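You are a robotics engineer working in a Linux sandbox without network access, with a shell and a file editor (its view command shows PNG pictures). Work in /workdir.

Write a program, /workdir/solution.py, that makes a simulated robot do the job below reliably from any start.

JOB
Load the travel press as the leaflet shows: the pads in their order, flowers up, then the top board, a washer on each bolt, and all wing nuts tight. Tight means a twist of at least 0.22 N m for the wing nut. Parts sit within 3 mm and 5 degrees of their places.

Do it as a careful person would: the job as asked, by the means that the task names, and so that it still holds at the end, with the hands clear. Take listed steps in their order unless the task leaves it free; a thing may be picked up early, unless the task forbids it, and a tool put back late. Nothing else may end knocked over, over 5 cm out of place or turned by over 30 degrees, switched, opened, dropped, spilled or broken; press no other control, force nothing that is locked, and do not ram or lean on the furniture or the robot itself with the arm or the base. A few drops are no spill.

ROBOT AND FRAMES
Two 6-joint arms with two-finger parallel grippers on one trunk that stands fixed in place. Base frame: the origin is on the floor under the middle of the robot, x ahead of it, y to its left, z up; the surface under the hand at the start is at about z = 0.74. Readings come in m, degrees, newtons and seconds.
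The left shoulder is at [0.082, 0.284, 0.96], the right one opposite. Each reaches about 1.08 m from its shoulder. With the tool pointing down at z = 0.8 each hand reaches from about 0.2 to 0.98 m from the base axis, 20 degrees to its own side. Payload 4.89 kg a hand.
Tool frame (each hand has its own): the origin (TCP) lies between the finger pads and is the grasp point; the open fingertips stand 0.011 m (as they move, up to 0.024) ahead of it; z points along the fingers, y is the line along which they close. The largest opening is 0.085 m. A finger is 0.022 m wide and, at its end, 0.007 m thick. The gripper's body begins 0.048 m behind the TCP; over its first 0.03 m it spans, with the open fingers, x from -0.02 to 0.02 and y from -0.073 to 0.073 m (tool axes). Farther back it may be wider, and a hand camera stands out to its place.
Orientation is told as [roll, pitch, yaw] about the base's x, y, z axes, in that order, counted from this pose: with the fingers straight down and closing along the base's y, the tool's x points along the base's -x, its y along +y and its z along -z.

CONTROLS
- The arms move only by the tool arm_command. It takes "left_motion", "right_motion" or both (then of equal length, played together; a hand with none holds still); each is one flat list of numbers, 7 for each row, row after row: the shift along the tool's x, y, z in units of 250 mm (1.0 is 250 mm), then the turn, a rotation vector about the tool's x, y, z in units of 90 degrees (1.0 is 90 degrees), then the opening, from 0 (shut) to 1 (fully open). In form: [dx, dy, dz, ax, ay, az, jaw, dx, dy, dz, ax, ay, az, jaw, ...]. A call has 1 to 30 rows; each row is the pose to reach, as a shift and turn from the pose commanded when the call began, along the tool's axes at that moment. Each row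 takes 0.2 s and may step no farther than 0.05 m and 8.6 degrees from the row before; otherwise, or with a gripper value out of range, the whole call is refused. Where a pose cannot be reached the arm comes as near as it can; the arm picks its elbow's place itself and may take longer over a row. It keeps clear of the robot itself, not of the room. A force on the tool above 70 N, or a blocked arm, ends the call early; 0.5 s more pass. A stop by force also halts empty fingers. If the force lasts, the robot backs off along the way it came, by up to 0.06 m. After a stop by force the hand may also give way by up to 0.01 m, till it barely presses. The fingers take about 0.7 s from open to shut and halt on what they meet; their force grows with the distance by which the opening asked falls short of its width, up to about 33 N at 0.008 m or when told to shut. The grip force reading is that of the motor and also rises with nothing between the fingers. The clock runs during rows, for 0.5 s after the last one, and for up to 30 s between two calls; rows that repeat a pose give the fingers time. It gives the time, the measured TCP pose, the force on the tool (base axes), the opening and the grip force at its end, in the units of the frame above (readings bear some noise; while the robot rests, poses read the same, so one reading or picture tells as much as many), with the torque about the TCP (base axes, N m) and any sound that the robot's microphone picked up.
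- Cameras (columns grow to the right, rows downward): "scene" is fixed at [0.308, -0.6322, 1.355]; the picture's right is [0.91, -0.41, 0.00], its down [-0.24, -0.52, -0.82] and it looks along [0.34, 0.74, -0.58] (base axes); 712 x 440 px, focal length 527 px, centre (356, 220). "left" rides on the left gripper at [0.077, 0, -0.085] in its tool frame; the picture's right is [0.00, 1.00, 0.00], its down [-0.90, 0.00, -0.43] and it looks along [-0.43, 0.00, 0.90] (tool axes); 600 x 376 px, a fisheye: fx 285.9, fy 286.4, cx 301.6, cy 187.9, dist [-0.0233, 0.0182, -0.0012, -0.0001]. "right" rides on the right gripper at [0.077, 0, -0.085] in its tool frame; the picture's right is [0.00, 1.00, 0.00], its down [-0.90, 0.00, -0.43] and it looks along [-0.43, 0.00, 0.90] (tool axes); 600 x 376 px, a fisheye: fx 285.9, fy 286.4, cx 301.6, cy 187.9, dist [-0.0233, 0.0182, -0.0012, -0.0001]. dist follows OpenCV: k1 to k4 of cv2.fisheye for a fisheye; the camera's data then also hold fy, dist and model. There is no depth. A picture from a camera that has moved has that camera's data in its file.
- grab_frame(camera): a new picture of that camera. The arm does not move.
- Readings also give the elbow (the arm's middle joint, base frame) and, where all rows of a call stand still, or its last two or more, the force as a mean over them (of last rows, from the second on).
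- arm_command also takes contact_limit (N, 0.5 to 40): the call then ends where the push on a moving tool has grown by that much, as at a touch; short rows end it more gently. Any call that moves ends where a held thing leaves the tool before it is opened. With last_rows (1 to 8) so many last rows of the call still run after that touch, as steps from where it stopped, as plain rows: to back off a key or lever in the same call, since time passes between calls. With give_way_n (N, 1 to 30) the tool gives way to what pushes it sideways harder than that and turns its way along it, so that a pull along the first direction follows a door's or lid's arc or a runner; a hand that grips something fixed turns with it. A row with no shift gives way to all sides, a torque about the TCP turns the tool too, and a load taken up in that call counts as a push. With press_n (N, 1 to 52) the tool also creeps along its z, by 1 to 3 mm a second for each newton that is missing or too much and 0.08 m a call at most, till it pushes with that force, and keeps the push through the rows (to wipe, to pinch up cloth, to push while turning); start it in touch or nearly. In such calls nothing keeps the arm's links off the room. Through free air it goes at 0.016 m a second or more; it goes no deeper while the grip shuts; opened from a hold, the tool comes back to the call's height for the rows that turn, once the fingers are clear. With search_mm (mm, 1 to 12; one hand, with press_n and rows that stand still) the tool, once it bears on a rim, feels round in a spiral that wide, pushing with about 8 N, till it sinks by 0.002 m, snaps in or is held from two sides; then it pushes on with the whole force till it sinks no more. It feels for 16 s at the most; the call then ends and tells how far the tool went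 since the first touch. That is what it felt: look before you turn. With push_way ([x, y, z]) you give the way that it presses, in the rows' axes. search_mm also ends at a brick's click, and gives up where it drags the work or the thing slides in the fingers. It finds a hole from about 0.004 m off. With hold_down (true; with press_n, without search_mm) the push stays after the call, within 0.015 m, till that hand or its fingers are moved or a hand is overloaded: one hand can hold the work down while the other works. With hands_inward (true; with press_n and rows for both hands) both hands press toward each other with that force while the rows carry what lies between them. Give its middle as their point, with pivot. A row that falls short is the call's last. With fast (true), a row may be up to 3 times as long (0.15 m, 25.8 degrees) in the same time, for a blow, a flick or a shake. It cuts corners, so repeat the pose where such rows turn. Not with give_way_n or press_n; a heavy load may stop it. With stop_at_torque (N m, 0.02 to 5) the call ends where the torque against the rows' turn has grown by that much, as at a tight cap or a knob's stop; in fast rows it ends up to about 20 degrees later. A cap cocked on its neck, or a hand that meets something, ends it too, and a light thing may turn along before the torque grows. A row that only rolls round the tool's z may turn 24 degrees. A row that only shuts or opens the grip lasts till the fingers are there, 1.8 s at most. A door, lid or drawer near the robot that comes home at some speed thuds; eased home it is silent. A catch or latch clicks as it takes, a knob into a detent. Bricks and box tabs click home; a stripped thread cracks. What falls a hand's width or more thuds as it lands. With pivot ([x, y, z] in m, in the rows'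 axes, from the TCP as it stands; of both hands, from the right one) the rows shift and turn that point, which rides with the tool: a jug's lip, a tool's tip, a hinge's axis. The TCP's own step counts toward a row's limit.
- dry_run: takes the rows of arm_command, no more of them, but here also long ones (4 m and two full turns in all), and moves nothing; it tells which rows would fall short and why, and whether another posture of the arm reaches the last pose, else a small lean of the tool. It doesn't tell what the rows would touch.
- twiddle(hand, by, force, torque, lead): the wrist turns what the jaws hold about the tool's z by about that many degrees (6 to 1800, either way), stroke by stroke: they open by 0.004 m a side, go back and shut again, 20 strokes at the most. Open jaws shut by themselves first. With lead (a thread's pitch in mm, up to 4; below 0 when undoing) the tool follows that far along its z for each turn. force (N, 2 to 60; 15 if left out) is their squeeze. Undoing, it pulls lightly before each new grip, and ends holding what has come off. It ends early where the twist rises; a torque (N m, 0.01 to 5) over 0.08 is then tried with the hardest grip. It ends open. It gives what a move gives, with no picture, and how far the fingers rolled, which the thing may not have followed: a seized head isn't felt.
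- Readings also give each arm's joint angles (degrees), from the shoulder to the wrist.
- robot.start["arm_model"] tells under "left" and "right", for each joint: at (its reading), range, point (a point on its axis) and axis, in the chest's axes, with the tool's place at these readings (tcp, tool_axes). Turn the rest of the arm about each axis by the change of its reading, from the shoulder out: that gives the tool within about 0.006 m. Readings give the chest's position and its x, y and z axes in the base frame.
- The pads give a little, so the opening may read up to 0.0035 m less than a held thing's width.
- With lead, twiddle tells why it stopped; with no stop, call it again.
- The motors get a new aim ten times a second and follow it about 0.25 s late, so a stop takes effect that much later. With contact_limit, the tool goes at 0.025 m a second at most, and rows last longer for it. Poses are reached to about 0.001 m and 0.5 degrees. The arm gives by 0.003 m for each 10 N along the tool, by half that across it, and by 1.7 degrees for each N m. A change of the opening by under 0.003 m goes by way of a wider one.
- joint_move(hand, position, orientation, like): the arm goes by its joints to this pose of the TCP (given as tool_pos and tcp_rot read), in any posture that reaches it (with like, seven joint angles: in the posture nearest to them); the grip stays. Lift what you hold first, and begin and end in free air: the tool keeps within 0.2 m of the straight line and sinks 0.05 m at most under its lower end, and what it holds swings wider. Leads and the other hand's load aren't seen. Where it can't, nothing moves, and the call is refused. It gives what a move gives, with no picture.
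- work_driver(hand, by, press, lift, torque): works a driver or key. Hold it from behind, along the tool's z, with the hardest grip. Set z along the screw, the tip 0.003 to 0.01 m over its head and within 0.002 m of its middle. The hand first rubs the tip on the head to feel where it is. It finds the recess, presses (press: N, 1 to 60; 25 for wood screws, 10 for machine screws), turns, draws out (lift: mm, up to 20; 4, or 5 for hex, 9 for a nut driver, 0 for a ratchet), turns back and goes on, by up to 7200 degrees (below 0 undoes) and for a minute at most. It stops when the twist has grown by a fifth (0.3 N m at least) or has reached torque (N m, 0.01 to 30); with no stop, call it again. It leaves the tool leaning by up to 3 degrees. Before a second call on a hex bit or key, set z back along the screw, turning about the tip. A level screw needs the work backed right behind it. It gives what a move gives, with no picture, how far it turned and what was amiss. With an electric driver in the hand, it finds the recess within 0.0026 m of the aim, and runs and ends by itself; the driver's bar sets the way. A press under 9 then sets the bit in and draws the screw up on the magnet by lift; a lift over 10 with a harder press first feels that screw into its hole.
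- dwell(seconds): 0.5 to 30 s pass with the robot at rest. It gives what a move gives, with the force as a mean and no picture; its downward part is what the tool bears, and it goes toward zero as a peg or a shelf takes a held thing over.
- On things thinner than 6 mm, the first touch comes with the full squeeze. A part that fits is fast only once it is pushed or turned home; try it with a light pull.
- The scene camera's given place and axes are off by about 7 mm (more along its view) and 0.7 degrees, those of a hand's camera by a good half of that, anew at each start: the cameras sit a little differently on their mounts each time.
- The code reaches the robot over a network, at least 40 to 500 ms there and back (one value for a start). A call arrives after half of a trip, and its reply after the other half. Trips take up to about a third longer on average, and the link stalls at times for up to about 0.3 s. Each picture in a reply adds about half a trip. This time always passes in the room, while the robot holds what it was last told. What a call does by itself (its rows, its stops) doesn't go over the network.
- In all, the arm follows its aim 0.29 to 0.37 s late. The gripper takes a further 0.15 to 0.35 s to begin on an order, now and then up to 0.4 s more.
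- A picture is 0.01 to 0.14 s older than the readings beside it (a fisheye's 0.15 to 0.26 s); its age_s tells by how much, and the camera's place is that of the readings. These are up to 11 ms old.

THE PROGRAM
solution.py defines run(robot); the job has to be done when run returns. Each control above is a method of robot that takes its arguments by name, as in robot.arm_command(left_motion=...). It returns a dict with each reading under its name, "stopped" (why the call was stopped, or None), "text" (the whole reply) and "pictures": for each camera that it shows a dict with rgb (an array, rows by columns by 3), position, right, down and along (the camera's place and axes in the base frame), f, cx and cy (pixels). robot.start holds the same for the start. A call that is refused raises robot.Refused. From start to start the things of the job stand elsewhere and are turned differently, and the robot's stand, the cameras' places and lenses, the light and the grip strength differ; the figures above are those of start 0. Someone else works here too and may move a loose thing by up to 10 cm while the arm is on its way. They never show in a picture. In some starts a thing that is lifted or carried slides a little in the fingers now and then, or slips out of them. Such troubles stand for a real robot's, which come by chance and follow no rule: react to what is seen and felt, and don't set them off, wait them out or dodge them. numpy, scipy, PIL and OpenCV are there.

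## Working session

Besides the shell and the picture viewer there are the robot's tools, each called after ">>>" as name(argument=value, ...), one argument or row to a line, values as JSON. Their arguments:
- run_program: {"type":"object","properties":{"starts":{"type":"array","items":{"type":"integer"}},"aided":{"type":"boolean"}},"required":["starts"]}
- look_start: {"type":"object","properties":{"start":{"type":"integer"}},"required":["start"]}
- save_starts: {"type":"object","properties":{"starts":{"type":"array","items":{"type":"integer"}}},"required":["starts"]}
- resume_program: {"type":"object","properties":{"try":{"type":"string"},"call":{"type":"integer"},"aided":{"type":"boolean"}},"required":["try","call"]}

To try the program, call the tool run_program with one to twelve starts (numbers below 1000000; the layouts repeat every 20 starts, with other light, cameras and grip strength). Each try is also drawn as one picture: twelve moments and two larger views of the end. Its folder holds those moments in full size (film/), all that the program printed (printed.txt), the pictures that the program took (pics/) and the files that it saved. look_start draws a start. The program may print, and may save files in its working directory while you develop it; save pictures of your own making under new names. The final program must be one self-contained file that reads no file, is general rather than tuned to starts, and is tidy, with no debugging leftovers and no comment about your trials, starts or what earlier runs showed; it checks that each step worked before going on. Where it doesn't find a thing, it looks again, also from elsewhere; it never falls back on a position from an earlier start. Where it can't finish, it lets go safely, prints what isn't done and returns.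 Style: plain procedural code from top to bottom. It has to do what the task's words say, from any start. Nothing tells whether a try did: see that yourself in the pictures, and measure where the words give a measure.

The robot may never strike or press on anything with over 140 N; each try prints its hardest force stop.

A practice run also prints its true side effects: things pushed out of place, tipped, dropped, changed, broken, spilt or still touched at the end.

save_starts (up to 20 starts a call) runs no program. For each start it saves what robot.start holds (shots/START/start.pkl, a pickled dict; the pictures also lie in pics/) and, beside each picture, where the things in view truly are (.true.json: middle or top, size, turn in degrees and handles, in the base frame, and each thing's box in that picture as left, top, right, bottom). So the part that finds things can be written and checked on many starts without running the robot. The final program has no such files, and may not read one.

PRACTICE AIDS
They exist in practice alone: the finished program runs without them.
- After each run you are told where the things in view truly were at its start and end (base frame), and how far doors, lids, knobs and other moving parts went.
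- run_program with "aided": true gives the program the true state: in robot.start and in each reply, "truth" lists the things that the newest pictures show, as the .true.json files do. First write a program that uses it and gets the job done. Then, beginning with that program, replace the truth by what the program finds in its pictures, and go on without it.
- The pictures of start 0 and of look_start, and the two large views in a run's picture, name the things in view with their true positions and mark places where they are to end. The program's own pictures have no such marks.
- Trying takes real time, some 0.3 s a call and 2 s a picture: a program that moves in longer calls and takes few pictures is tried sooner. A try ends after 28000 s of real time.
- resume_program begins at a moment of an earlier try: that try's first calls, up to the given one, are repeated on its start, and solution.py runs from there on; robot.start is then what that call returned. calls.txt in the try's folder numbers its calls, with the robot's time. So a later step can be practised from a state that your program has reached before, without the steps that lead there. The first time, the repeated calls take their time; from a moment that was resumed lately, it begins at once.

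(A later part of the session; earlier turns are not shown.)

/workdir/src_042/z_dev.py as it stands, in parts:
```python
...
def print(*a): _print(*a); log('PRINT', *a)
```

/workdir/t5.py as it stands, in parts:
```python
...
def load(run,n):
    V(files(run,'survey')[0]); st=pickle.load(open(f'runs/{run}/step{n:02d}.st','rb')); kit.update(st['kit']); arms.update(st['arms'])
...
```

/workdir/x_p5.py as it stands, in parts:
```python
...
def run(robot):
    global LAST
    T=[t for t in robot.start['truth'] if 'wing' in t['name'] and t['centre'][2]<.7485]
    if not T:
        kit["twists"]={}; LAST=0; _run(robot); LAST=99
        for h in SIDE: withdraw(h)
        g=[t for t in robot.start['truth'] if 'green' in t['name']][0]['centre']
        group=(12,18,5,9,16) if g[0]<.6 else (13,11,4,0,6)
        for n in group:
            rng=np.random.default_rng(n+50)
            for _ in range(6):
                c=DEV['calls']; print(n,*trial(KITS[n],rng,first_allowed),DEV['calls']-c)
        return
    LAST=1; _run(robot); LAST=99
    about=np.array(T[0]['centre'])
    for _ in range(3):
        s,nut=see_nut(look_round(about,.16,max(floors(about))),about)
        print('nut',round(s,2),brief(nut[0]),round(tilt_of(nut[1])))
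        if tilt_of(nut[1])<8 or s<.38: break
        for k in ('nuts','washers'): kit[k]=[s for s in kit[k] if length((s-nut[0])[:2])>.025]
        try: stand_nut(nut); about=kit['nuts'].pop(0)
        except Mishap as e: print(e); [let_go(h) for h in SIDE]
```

>>> run_program(
  starts=[318,311],
  aided=true,
)

```text
start 318: the program crashed; ended at 0 s after 0 calls; force stops 0; side effects: none; picture: runs/044_start318/film.png
truly, at the start (base frame, m): green blotting pad middle [0.577, 0.15, 0.775], turned -87.0 degrees; yellow blotting pad middle [0.42, 0.305, 0.775], turned -94.0 degrees; pink blotting pad middle [0.577, 0.305, 0.775], turned -88.0 degrees; blue blotting pad middle [0.42, 0.15, 0.775], turned -92.0 degrees; white blotting pad middle [0.577, -0.365, 0.775], turned -86.0 degrees; travel press top middle [0.57, -0.205, 0.765], turned -90.0 degrees; washer middle [0.448, -0.17, 0.758], turned -90.0 degrees; washer middle [0.448, -0.236, 0.758], turned -90.0 degrees; washer middle [0.448, -0.302, 0.758], turned -90.0 degrees; washer middle [0.448, -0.368, 0.758], turned -90.0 degrees; wing nut middle [0.309, -0.343, 0.75], turned 76.0 degrees; wing nut middle [0.399, 0.005, 0.759], turned 136.0 degrees; wing nut middle [0.325, -0.149, 0.75], turned -8.0 degrees; wing nut middle [0.5, -0.463, 0.752], turned -81.0 degrees; travel press leaflet middle [0.781, 0.006, 0.873], turned -90.0 degrees; travel press work board middle [0.502, -0.03, 0.756], turned -90.0 degrees
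truly, at the end (base frame, m): green blotting pad middle [0.577, 0.15, 0.775], turned -87.0 degrees; yellow blotting pad middle [0.42, 0.305, 0.775], turned -94.0 degrees; pink blotting pad middle [0.577, 0.305, 0.775], turned -88.0 degrees; blue blotting pad middle [0.42, 0.15, 0.775], turned -92.0 degrees; white blotting pad middle [0.577, -0.365, 0.775], turned -86.0 degrees; travel press top middle [0.57, -0.205, 0.765], turned -90.0 degrees; washer middle [0.448, -0.17, 0.758], turned -90.0 degrees; washer middle [0.448, -0.236, 0.758], turned -90.0 degrees; washer middle [0.448, -0.302, 0.758], turned -90.0 degrees; washer middle [0.448, -0.368, 0.758], turned -90.0 degrees; wing nut middle [0.309, -0.343, 0.75], turned 76.0 degrees; wing nut middle [0.399, 0.005, 0.759], turned 136.0 degrees; wing nut middle [0.325, -0.149, 0.75], turned -8.0 degrees; wing nut middle [0.5, -0.463, 0.752], turned -81.0 degrees; travel press leaflet middle [0.781, 0.006, 0.873], turned -90.0 degrees; travel press work board middle [0.502, -0.03, 0.756], turned -90.0 degrees
The press is loaded. Its nuts bore  N m.
Traceback (most recent call last):
  File "solution.py", line 1944, in run
    for h in SIDE: withdraw(h)
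                   ~~~~~~~~^^^
  File "solution.py", line 1810, in withdraw
    travel(hand, rest_pose(hand), OPEN)
    ~~~~~~^^^^^^^^^^^^^^^^^^^^^^^^^^^^^
  File "solution.py", line 432, in travel
    make_room(hand, rows_along(hand, way_to(hand, pose, jaw, height)))
    ~~~~~~~~~^^^^^^^^^^^^^^^^^^^^^^^^^^^^^^^^^^^^^^^^^^^^^^^^^^^^^^^^^
  File "solution.py", line 424, in make_room
    pose = max([arms[other]["pose"]] + [(spot, DOWN) for spot in aside if gaps_to_room(spot) > 0.08], key=room)
                                                                          ~~~~~~~~~~~~^^^^^^
  File "solution.py", line 843, in gaps_to_room
    x, y, z = np.moveaxis(inner(flat(kit["mat"]), points), -1, 0)
                                     ~~~^^^^^^^
KeyError: 'mat'

start 311: the program crashed; ended at 0 s after 0 calls; force stops 0; side effects: none; picture: runs/044_start311/film.png
truly, at the start (base frame, m): green blotting pad middle [0.727, 0.2, 0.775], turned -87.0 degrees; yellow blotting pad middle [0.57, 0.355, 0.775], turned -94.0 degrees; pink blotting pad middle [0.727, 0.355, 0.775], turned -88.0 degrees; blue blotting pad middle [0.57, 0.2, 0.775], turned -92.0 degrees; white blotting pad middle [0.727, -0.315, 0.775], turned -86.0 degrees; travel press top middle [0.72, -0.155, 0.765], turned -90.0 degrees; washer middle [0.598, -0.12, 0.758], turned -90.0 degrees; washer middle [0.598, -0.186, 0.758], turned -90.0 degrees; washer middle [0.598, -0.252, 0.758], turned -90.0 degrees; washer middle [0.598, -0.318, 0.758], turned -90.0 degrees; wing nut middle [0.493, 0.12, 0.759], turned 64.0 degrees; wing nut middle [0.51, -0.069, 0.759], turned -1.0 degrees; wing nut middle [0.495, 0.029, 0.759], turned -179.0 degrees; wing nut middle [0.451, -0.373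, 0.75], turned 99.0 degrees; travel press work board middle [0.652, 0.02, 0.756], turned -90.0 degrees; travel press base middle [0.652, 0.02, 0.777], turned -90.0 degrees
truly, at the end (base frame, m): green blotting pad middle [0.727, 0.2, 0.775], turned -87.0 degrees; yellow blotting pad middle [0.57, 0.355, 0.775], turned -94.0 degrees; pink blotting pad middle [0.727, 0.355, 0.775], turned -88.0 degrees; blue blotting pad middle [0.57, 0.2, 0.775], turned -92.0 degrees; white blotting pad middle [0.727, -0.315, 0.775], turned -86.0 degrees; travel press top middle [0.72, -0.155, 0.765], turned -90.0 degrees; washer middle [0.598, -0.12, 0.758], turned -90.0 degrees; washer middle [0.598, -0.186, 0.758], turned -90.0 degrees; washer middle [0.598, -0.252, 0.758], turned -90.0 degrees; washer middle [0.598, -0.318, 0.758], turned -90.0 degrees; wing nut middle [0.493, 0.12, 0.759], turned 64.0 degrees; wing nut middle [0.51, -0.069, 0.759], turned -1.0 degrees; wing nut middle [0.495, 0.029, 0.759], turned -179.0 degrees; wing nut middle [0.451, -0.373, 0.75], turned 99.0 degrees; travel press work board middle [0.652, 0.02, 0.756], turned -90.0 degrees; travel press base middle [0.652, 0.02, 0.777], turned -90.0 degrees
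The press is loaded. Its nuts bore  N m.
Traceback (most recent call last):
  File "solution.py", line 1944, in run
    for h in SIDE: withdraw(h)
                   ~~~~~~~~^^^
  File "solution.py", line 1810, in withdraw
    travel(hand, rest_pose(hand), OPEN)
    ~~~~~~^^^^^^^^^^^^^^^^^^^^^^^^^^^^^
  File "solution.py", line 432, in travel
    make_room(hand, rows_along(hand, way_to(hand, pose, jaw, height)))
    ~~~~~~~~~^^^^^^^^^^^^^^^^^^^^^^^^^^^^^^^^^^^^^^^^^^^^^^^^^^^^^^^^^
  File "solution.py", line 424, in make_room
    pose = max([arms[other]["pose"]] + [(spot, DOWN) for spot in aside if gaps_to_room(spot) > 0.08], key=room)
                                                                          ~~~~~~~~~~~~^^^^^^
  File "solution.py", line 843, in gaps_to_room
    x, y, z = np.moveaxis(inner(flat(kit["mat"]), points), -1, 0)
                                     ~~~^^^^^^^
KeyError: 'mat'
```

```bash
cd /workdir && sed -i 's/kit\["twists"\]={}; LAST=0/kit["twists"]={}; kit.update(KITS[12]); LAST=0/' x_p5.py && python mk.py extra=x_p5.py
```

```text
1961 lines
unused: ['__doc__']
```

>>> run_program(
  starts=[318,311],
  aided=true,
)

```text
start 318: the program ran to its end; ended at 58 s after 100 calls; force stops 0; side effects: none; picture: runs/045_start318/film.png
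truly, at the start (base frame, m): green blotting pad middle [0.577, 0.15, 0.775], turned -87.0 degrees; yellow blotting pad middle [0.42, 0.305, 0.775], turned -94.0 degrees; pink blotting pad middle [0.577, 0.305, 0.775], turned -88.0 degrees; blue blotting pad middle [0.42, 0.15, 0.775], turned -92.0 degrees; white blotting pad middle [0.577, -0.365, 0.775], turned -86.0 degrees; travel press top middle [0.57, -0.205, 0.765], turned -90.0 degrees; washer middle [0.448, -0.17, 0.758], turned -90.0 degrees; washer middle [0.448, -0.236, 0.758], turned -90.0 degrees; washer middle [0.448, -0.302, 0.758], turned -90.0 degrees; washer middle [0.448, -0.368, 0.758], turned -90.0 degrees; wing nut middle [0.309, -0.343, 0.75], turned 76.0 degrees; wing nut middle [0.399, 0.005, 0.759], turned 136.0 degrees; wing nut middle [0.325, -0.149, 0.75], turned -8.0 degrees; wing nut middle [0.5, -0.463, 0.752], turned -81.0 degrees; travel press leaflet middle [0.781, 0.006, 0.873], turned -90.0 degrees; travel press work board middle [0.502, -0.03, 0.756], turned -90.0 degrees
truly, at the end (base frame, m): green blotting pad middle [0.577, 0.15, 0.775], turned -87.0 degrees; yellow blotting pad middle [0.42, 0.305, 0.775], turned -94.0 degrees; pink blotting pad middle [0.577, 0.305, 0.775], turned -88.0 degrees; blue blotting pad middle [0.42, 0.15, 0.775], turned -92.0 degrees; white blotting pad middle [0.577, -0.365, 0.775], turned -86.0 degrees; travel press top middle [0.57, -0.205, 0.765], turned -90.0 degrees; washer middle [0.448, -0.17, 0.758], turned -90.0 degrees; washer middle [0.448, -0.236, 0.758], turned -90.0 degrees; washer middle [0.448, -0.302, 0.758], turned -90.0 degrees; washer middle [0.448, -0.368, 0.758], turned -90.0 degrees; wing nut middle [0.309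, -0.343, 0.75], turned 76.0 degrees; wing nut middle [0.399, 0.005, 0.759], turned 136.0 degrees; wing nut middle [0.325, -0.149, 0.75], turned -8.0 degrees; wing nut middle [0.5, -0.463, 0.752], turned -81.0 degrees; flower t-shirt middle [0.844, -0.509, 0.772], its own corners (two of the hem, then the upper outer ends) [[0.923, -0.505, 0.741], [0.851, -0.513, 0.741], [0.795, -0.41, 0.741], [0.899, -0.586, 0.741]], the middle of its top edge [0.76, -0.486, 0.745], 21% lying open
The press is loaded. Its nuts bore  N m.
12 2 [[395, 62], -27, 'r', [543, -120], 92, -136, 'r', [543, -120], 2, 45] 4
12 1 [[378, 140], 8, 'l', [383, 200], 12, -135] 2
12 1 [[401, -271], 158, 'l', [383, 100], 2, -135] 2
12 1 [[406, 15], 9, 'l', [383, 200], 12, -135] 6
12 2 [[483, 21], 158, 'r', [383, 40], 92, -46, 'r', [383, 40], 2, -90] 4
12 1 [[390, 94], -168, 'r', [543, -120], 2, 45] 2
18 2 [[503, 76], -111, 'l', [383, 50], 92, 134, 'l', [383, 50], 2, -135] 4
18 2 [[471, -135], 64, 'r', [383, -50], 92, 44, 'r', [383, -50], 2, 135] 4
18 2 [[303, -245], -154, 'r', [383, -50], 92, 44, 'r', [383, -50], 2, 135] 4
18 1 [[371, -177], 29, 'r', [383, 50], 1, 0] 2
18 1 [[368, -194], -173, 'l', [383, 50], 12, -135] 2
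18 2 [[454, -124], -165, 'r', [383, 50], 92, 44, 'l', [383, 50], 2, -135] 6
5 1 [[377, -154], -89, 'r', [523, -160], 2, -45] 2
5 2 [[614, -98], -177, 'r', [383, 100], 92, -46, 'l', [383, 100], 2, -135] 4
5 2 [[311, -261], -148, 'r', [383, 100], 92, 134, 'l', [383, 100], 2, -135] 4
5 2 [[549, -246], 167, 'r', [383, 100], 92, 44, 'l', [383, 100], 2, -135] 10
5 1 [[493, -282], -81, 'r', [523, -160], 2, -45] 2
5 2 [[616, 45], -65, 'l', [383, 100], 92, 44, 'l', [383, 100], 2, -135] 4
9 1 [[404, -337], -10, 'r', [433, 100], 1, 0] 2
9 1 [[652, -93], -106, 'r', [573, -120], 2, 45] 2
9 1 [[659, 114], -3, 'r', [573, -120], 2, 45] 2
9 2 [[645, 26], 147, 'r', [433, 40], 92, 44, 'r', [433, 40], 2, -90] 4
9 1 [[450, -202], 1, 'r', [433, 100], 1, 0] 2
9 1 [[596, -88], 35, 'r', [573, -120], 12, 45] 2
16 1 [[552, -16], -54, 'r', [573, -70], 2, 45] 2
16 1 [[522, -210], -97, 'r', [573, -70], 2, 45] 2
16 1 [[460, -207], 91, 'r', [573, -70], 2, 45] 2
16 1 [[437, -147], -129, 'r', [573, -70], 2, 45] 2
16 2 [[653, 97], -90, 'r', [573, -70], 92, -46, 'r', [573, -70], 2, 45] 4
16 2 [[661, 193], -59, 'l', [433, 150], 92, 44, 'r', [573, -70], 2, 45] 4

start 311: the program ran to its end; ended at 44 s after 110 calls; force stops 0; side effects: none; picture: runs/045_start311/film.png
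truly, at the start (base frame, m): green blotting pad middle [0.727, 0.2, 0.775], turned -87.0 degrees; yellow blotting pad middle [0.57, 0.355, 0.775], turned -94.0 degrees; pink blotting pad middle [0.727, 0.355, 0.775], turned -88.0 degrees; blue blotting pad middle [0.57, 0.2, 0.775], turned -92.0 degrees; white blotting pad middle [0.727, -0.315, 0.775], turned -86.0 degrees; travel press top middle [0.72, -0.155, 0.765], turned -90.0 degrees; washer middle [0.598, -0.12, 0.758], turned -90.0 degrees; washer middle [0.598, -0.186, 0.758], turned -90.0 degrees; washer middle [0.598, -0.252, 0.758], turned -90.0 degrees; washer middle [0.598, -0.318, 0.758], turned -90.0 degrees; wing nut middle [0.493, 0.12, 0.759], turned 64.0 degrees; wing nut middle [0.51, -0.069, 0.759], turned -1.0 degrees; wing nut middle [0.495, 0.029, 0.759], turned -179.0 degrees; wing nut middle [0.451, -0.373, 0.75], turned 99.0 degrees; travel press work board middle [0.652, 0.02, 0.756], turned -90.0 degrees; travel press base middle [0.652, 0.02, 0.777], turned -90.0 degrees
truly, at the end (base frame, m): green blotting pad middle [0.727, 0.2, 0.775], turned -87.0 degrees; yellow blotting pad middle [0.57, 0.355, 0.775], turned -94.0 degrees; pink blotting pad middle [0.727, 0.355, 0.775], turned -88.0 degrees; blue blotting pad middle [0.57, 0.2, 0.775], turned -92.0 degrees; white blotting pad middle [0.727, -0.315, 0.775], turned -86.0 degrees; travel press top middle [0.72, -0.155, 0.765], turned -90.0 degrees; washer middle [0.598, -0.12, 0.758], turned -90.0 degrees; washer middle [0.598, -0.186, 0.758], turned -90.0 degrees; washer middle [0.598, -0.252, 0.758], turned -90.0 degrees; washer middle [0.598, -0.318, 0.758], turned -90.0 degrees; wing nut middle [0.493, 0.12, 0.759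], turned 64.0 degrees; wing nut middle [0.51, -0.069, 0.759], turned -1.0 degrees; wing nut middle [0.495, 0.029, 0.759], turned -179.0 degrees; wing nut middle [0.451, -0.373, 0.75], turned 99.0 degrees
The press is loaded. Its nuts bore  N m.
13 1 [[774, -145], -4, 'r', [554, 58], 12, -90] 2
13 1 [[744, -99], 28, 'l', [554, 58], 2, -90] 2
13 1 [[809, -137], -46, 'r', [554, 58], 2, -90] 2
13 2 [[885, -152], 9, 'r', [554, 58], 92, 179, 'l', [554, 58], 2, -90] 4
13 1 [[774, -85], -74, 'r', [554, 58], 12, -90] 2
13 2 [[730, -12], -151, 'r', [554, 58], 92, -91, 'l', [554, 58], 2, -90] 4
11 1 [[680, -188], -1, 'r', [533, 0], 1, 0] 2
11 1 [[646, -107], -124, 'r', [673, -120], 2, -45] 2
11 2 [[721, -428], 8, 'r', [533, 0], 92, 44, 'r', [533, 0], 2, 135] 4
11 2 [[763, 58], -111, 'l', [533, 100], 92, -136, 'l', [533, 20], 2, -135] 6
11 1 [[743, -147], -108, 'r', [533, 0], 2, 135] 2
11 1 [[653, -145], -38, 'r', [533, -60], 2, -90] 2
4 1 [[701, -15], -104, 'r', [623, 10], 2, -45] 2
4 2 [[667, -225], 9, 'r', [623, -70], 92, -46, 'r', [623, 10], 2, -45] 4
4 1 [[416, -272], 159, 'l', [623, 30], 2, -90] 6
4 1 [[577, 283], 81, 'l', [623, 30], 2, -90] 6
4 2 [[511, 141], -90, 'r', [623, -70], 92, -46, 'r', [623, 10], 2, -45] 4
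4 2 [[679, 272], 7, 'l', [483, 150], 92, -46, 'r', [623, 10], 2, -45] 4
0 1 [[719, -22], -10, 'r', [693, -40], 2, -45] 2
0 2 [[538, 233], 143, 'l', [533, 100], 92, -46, 'r', [533, 100], 2, 135] 4
0 2 [[768, -4], -39, 'r', [693, -120], 92, 44, 'r', [533, 100], 2, 135] 4
0 1 [[645, -96], 135, 'r', [533, 40], 2, -90] 2
0 1 [[531, -80], 119, 'r', [693, -40], 2, -45] 2
0 1 [[464, -237], -141, 'l', [693, -100], 2, 45] 8
6 2 [[358, 129], -99, 'l', [433, 100], 92, -46, 'l', [433, 100], 2, -135] 4
6 1 [[428, -88], 129, 'r', [573, -139], 2, -45] 2
6 2 [[437, -422], -146, 'r', [433, 100], 92, -46, 'l', [433, 100], 2, -135] 4
6 2 [[668, -236], 72, 'r', [433, 100], 92, 44, 'l', [433, 100], 2, -135] 10
6 2 [[582, -249], -161, 'r', [433, 0], 92, -46, 'r', [433, 0], 2, 135] 4
6 1 [[424, -87], -102, 'r', [433, 0], 2, 135] 2
```

```bash
cd /workdir && python mk.py final && python - <<'EOF'
import glob,json,numpy as np
r='042_start319'
al=sorted(glob.glob(f'runs/{r}/pics/*.json'),key=lambda f:int(f.split('/')[-1].split('_')[0]))[3:]
L=[l.split() for l in open(f'runs/{r}/calls.txt') if l[0].isdigit()]
calls=[l for l in L if 'grab_frame' in l]
prev=None
for i,(f,c) in enumerate(zip(al,calls)):
    if i>len(al)-32:
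        p=json.load(open(f)); seq=''.join({'arm_command':'A','dry_run':'D','dwell':'w','grab_frame':'G'}[l[-1]] for l in L if prev and int(prev)<int(l[0])<=int(c[0]))
        print(seq,'->',i+1,f.split('/')[-1][:-5],c[1],np.round(np.array(p['position'])*1000).astype(int))
    prev=c[0]
EOF
ls runs/042_start319/film
```

```text
1852 lines
unused: ['__doc__']
DAwG -> 93 705_left 1161.7 [ 506  218 1059]
DAwG -> 94 709_left 1165.9 [ 686  220 1056]
DAwG -> 95 713_right 1171.8 [ 685  -30 1059]
DAwG -> 96 717_right 1176.0 [ 483  -30 1059]
DAwG -> 97 721_right 1180.4 [ 504 -249 1060]
DAwG -> 98 725_right 1184.6 [ 684 -249 1060]
DAwG -> 99 729_right 1195.3 [ 496 -124  920]
DAwG -> 100 733_right 1199.3 [441 -62 909]
DAwG -> 101 737_right 1203.5 [ 441 -179  910]
DAAAAAAAAAwG -> 102 750_right 1231.0 [623 108 919]
AAAAAAAAAAAAAAAAAAAAADAAwG -> 103 777_right 1314.3 [547 118 965]
DAwG -> 104 781_right 1319.4 [601 172 969]
DADAwG -> 105 787_left 1330.6 [605 169 998]
DDAAAADAwG -> 106 798_left 1350.1 [658 221 962]
AAAAAAAAAAAAAAAAAAAAAAAAAAAAAAAAAAAAAAADAwG -> 107 842_left 1436.3 [601 170 998]
DDAAAADAwG -> 108 852_left 1456.0 [666 220 965]
AAAAAAAAAAAAAADAwG -> 109 870_left 1489.2 [560 233 964]
AAAAAAAAAAAAAAAAAAAAAAAAAAAAAAAAAAAAAAAAAAAAAAAAADADAwG -> 110 927_right 1578.3 [ 601  177 1000]
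DADDAAAADAwG -> 111 939_right 1602.4 [660 122 964]
AAAAAAAAAAAAAAAAAAAAAAAAAAAAAAAAAADAwG -> 112 978_right 1667.2 [558 130 966]
AAAAAAAAAAAAAAAAAAAAAAAAAAADADAwG -> 113 1011_left 1730.5 [ 619  181 1000]
DDAAAADAwG -> 114 1022_left 1750.4 [672 229 965]
AAAAAAAAAAADAwG -> 115 1037_left 1778.0 [561 232 965]
AAAAAAAAAAAADADAwG -> 116 1055_right 1809.0 [ 613  176 1001]
DADDAAADAwG -> 117 1066_right 1831.8 [669 120 966]
AAAAAAAAAAAAAADAwG -> 118 1085_right 1857.7 [561 123 964]
AAAAAAAAAAAAADADAwG -> 119 1104_left 1887.6 [620 175 998]
DDAAAADAwG -> 120 1114_left 1907.3 [675 227 964]
AAAAAAAAAADAwG -> 121 1128_left 1932.8 [565 231 964]
AAAAAAAAAAADADAwG -> 122 1146_right 1962.3 [ 612  177 1000]
DADDAAADAwG -> 123 1157_right 1985.2 [667 120 966]
00_0s.png
01_45s.png
02_122s.png
03_197s.png
04_313s.png
05_491s.png
06_672s.png
07_882s.png
08_1092s.png
09_1349s.png
10_1660s.png
11_2026s.png
```

```bash
cd /workdir && cp -r src src_046 && cp solution.py sol_046.py.txt && wc -l solution.py && python -c "import ast;ast.parse(open('solution.py').read())" && diff sol_042.py.txt solution.py | head -200
```

```text
1851 solution.py
1011c1011
<                laid=[], washered=[], started=[], turns=[], twists={}, tried=[], blocked=[])
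---
>                laid=[], washered=[], started=[], turns=[], twists={}, tried=[], blocked=[], lain=[])
1492c1492
<     """Points on the mat with much room round them that a hand can reach."""
---
>     """Points on the mat, well apart and with much room round them, that a hand can reach."""
1495c1495,1499
<     return spots[np.argsort(0.05 * length(spots[:, :2]) - np.minimum(0.06, gaps_to_things(spots + UP * 0.004)))]
---
>     room, chosen = np.minimum(0.06, gaps_to_things(spots + UP * 0.004)), []
>     for spot in spots[np.argsort(0.05 * length(spots[:, :2] - [0, 0.15 * SIDE[hand]]) - room)]:
>         if all(length(spot - other) > 0.07 for other in chosen):
>             chosen.append(spot)
>     return chosen[:6]
1595c1599
<     """Move a nut that lies, leans or is hard to get at to a free spot: upright if there is room, else turned toward a hand."""
---
>     """Move a nut that lies, leans or is hard to get at to a free spot: upright if there is room, else to where there will be."""
1598a1603
>     here = np.array([*nut[0][:2], floor]), rz(bearing(nut[1][:, 2]))
1599a1605
>     kit["lain"].append(here[0])
1601c1607
<     def righting():
---
>     def righting(there):
1603,1605c1609,1612
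<         for hand, lean, flip in itertools.product(hands_for(nut[0]), leans, (90, -90)):
<             pose = grip_at(tips, wings + flip, lean, low, NUT_SPAN)
<             within = relative(pose, nut)
---
>         under = ("press",) if there[0][2] > kit["level"] + 0.03 else ()
>         for hand, lean, flip in itertools.product(hands_for(there[0]), leans, (90, -90)):
>             grip = grip_at(tips, wings + flip, lean, low, NUT_SPAN)
>             within, pose = relative(grip, nut), chain(there, relative(here, grip))
1607c1614
<             if abs(needed) > 95 or clearance(hand, pose, NUT_SPAN + 0.01, ("press",) * (floor > kit["level"] + 0.03)) < 0.001:
---
>             if abs(needed) > 95 or clearance(hand, pose, NUT_SPAN + 0.01, under) < 0.001:
1610c1617
<             laters = ((spot + UP * NUT_HEIGHT / 2 - rot @ within[0], rot) for spot in spots[hand][:4] for rot in rots)
---
>             laters = ((spot + UP * NUT_HEIGHT / 2 - rot @ within[0], rot) for spot in spots[hand] for rot in rots)
1612c1619,1624
<             yield from ((hand, pose, later) for later in itertools.islice(laters, 2))
---
>             yield from ((hand, pose, later) for later in itertools.islice(laters, 4))
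> 
>     def better_spot(hand):
>         untried = sorted(spots[hand], key=lambda spot: (length(kit["lain"] - spot) < 0.04).sum())
>         theres = [(spot, rz(kit["mat"][2] + heading * SIDE[hands_for(spot)[0]])) for spot in untried for heading in (135, 90, 45, 180)]
>         return next((there for there in theres if any(righting(there))), theres[0]) if lying else (untried[0], here[1])
1614a1627
>         goals = {hand: better_spot(hand) for hand in SIDE}
1621,1623c1634
<                 spot = spots[hand][0]
<                 handy = rz((kit["mat"][2] + 135 * SIDE[hands_for(spot)[0]] - bearing(nut[1][:, 2])) * lying)
<                 yield hand, pose, chain((spot, handy), (pose[0] - [*nut[0][:2], floor], rot))
---
>                 yield hand, pose, chain(goals[hand], relative(here, pose))
1628c1639
<     put_aside("nuts", nut, itertools.chain(itertools.islice(righting(), 10), shifting()), jaw)
---
>     put_aside("nuts", nut, itertools.chain(itertools.islice(righting(here), 14), shifting()), jaw)
```

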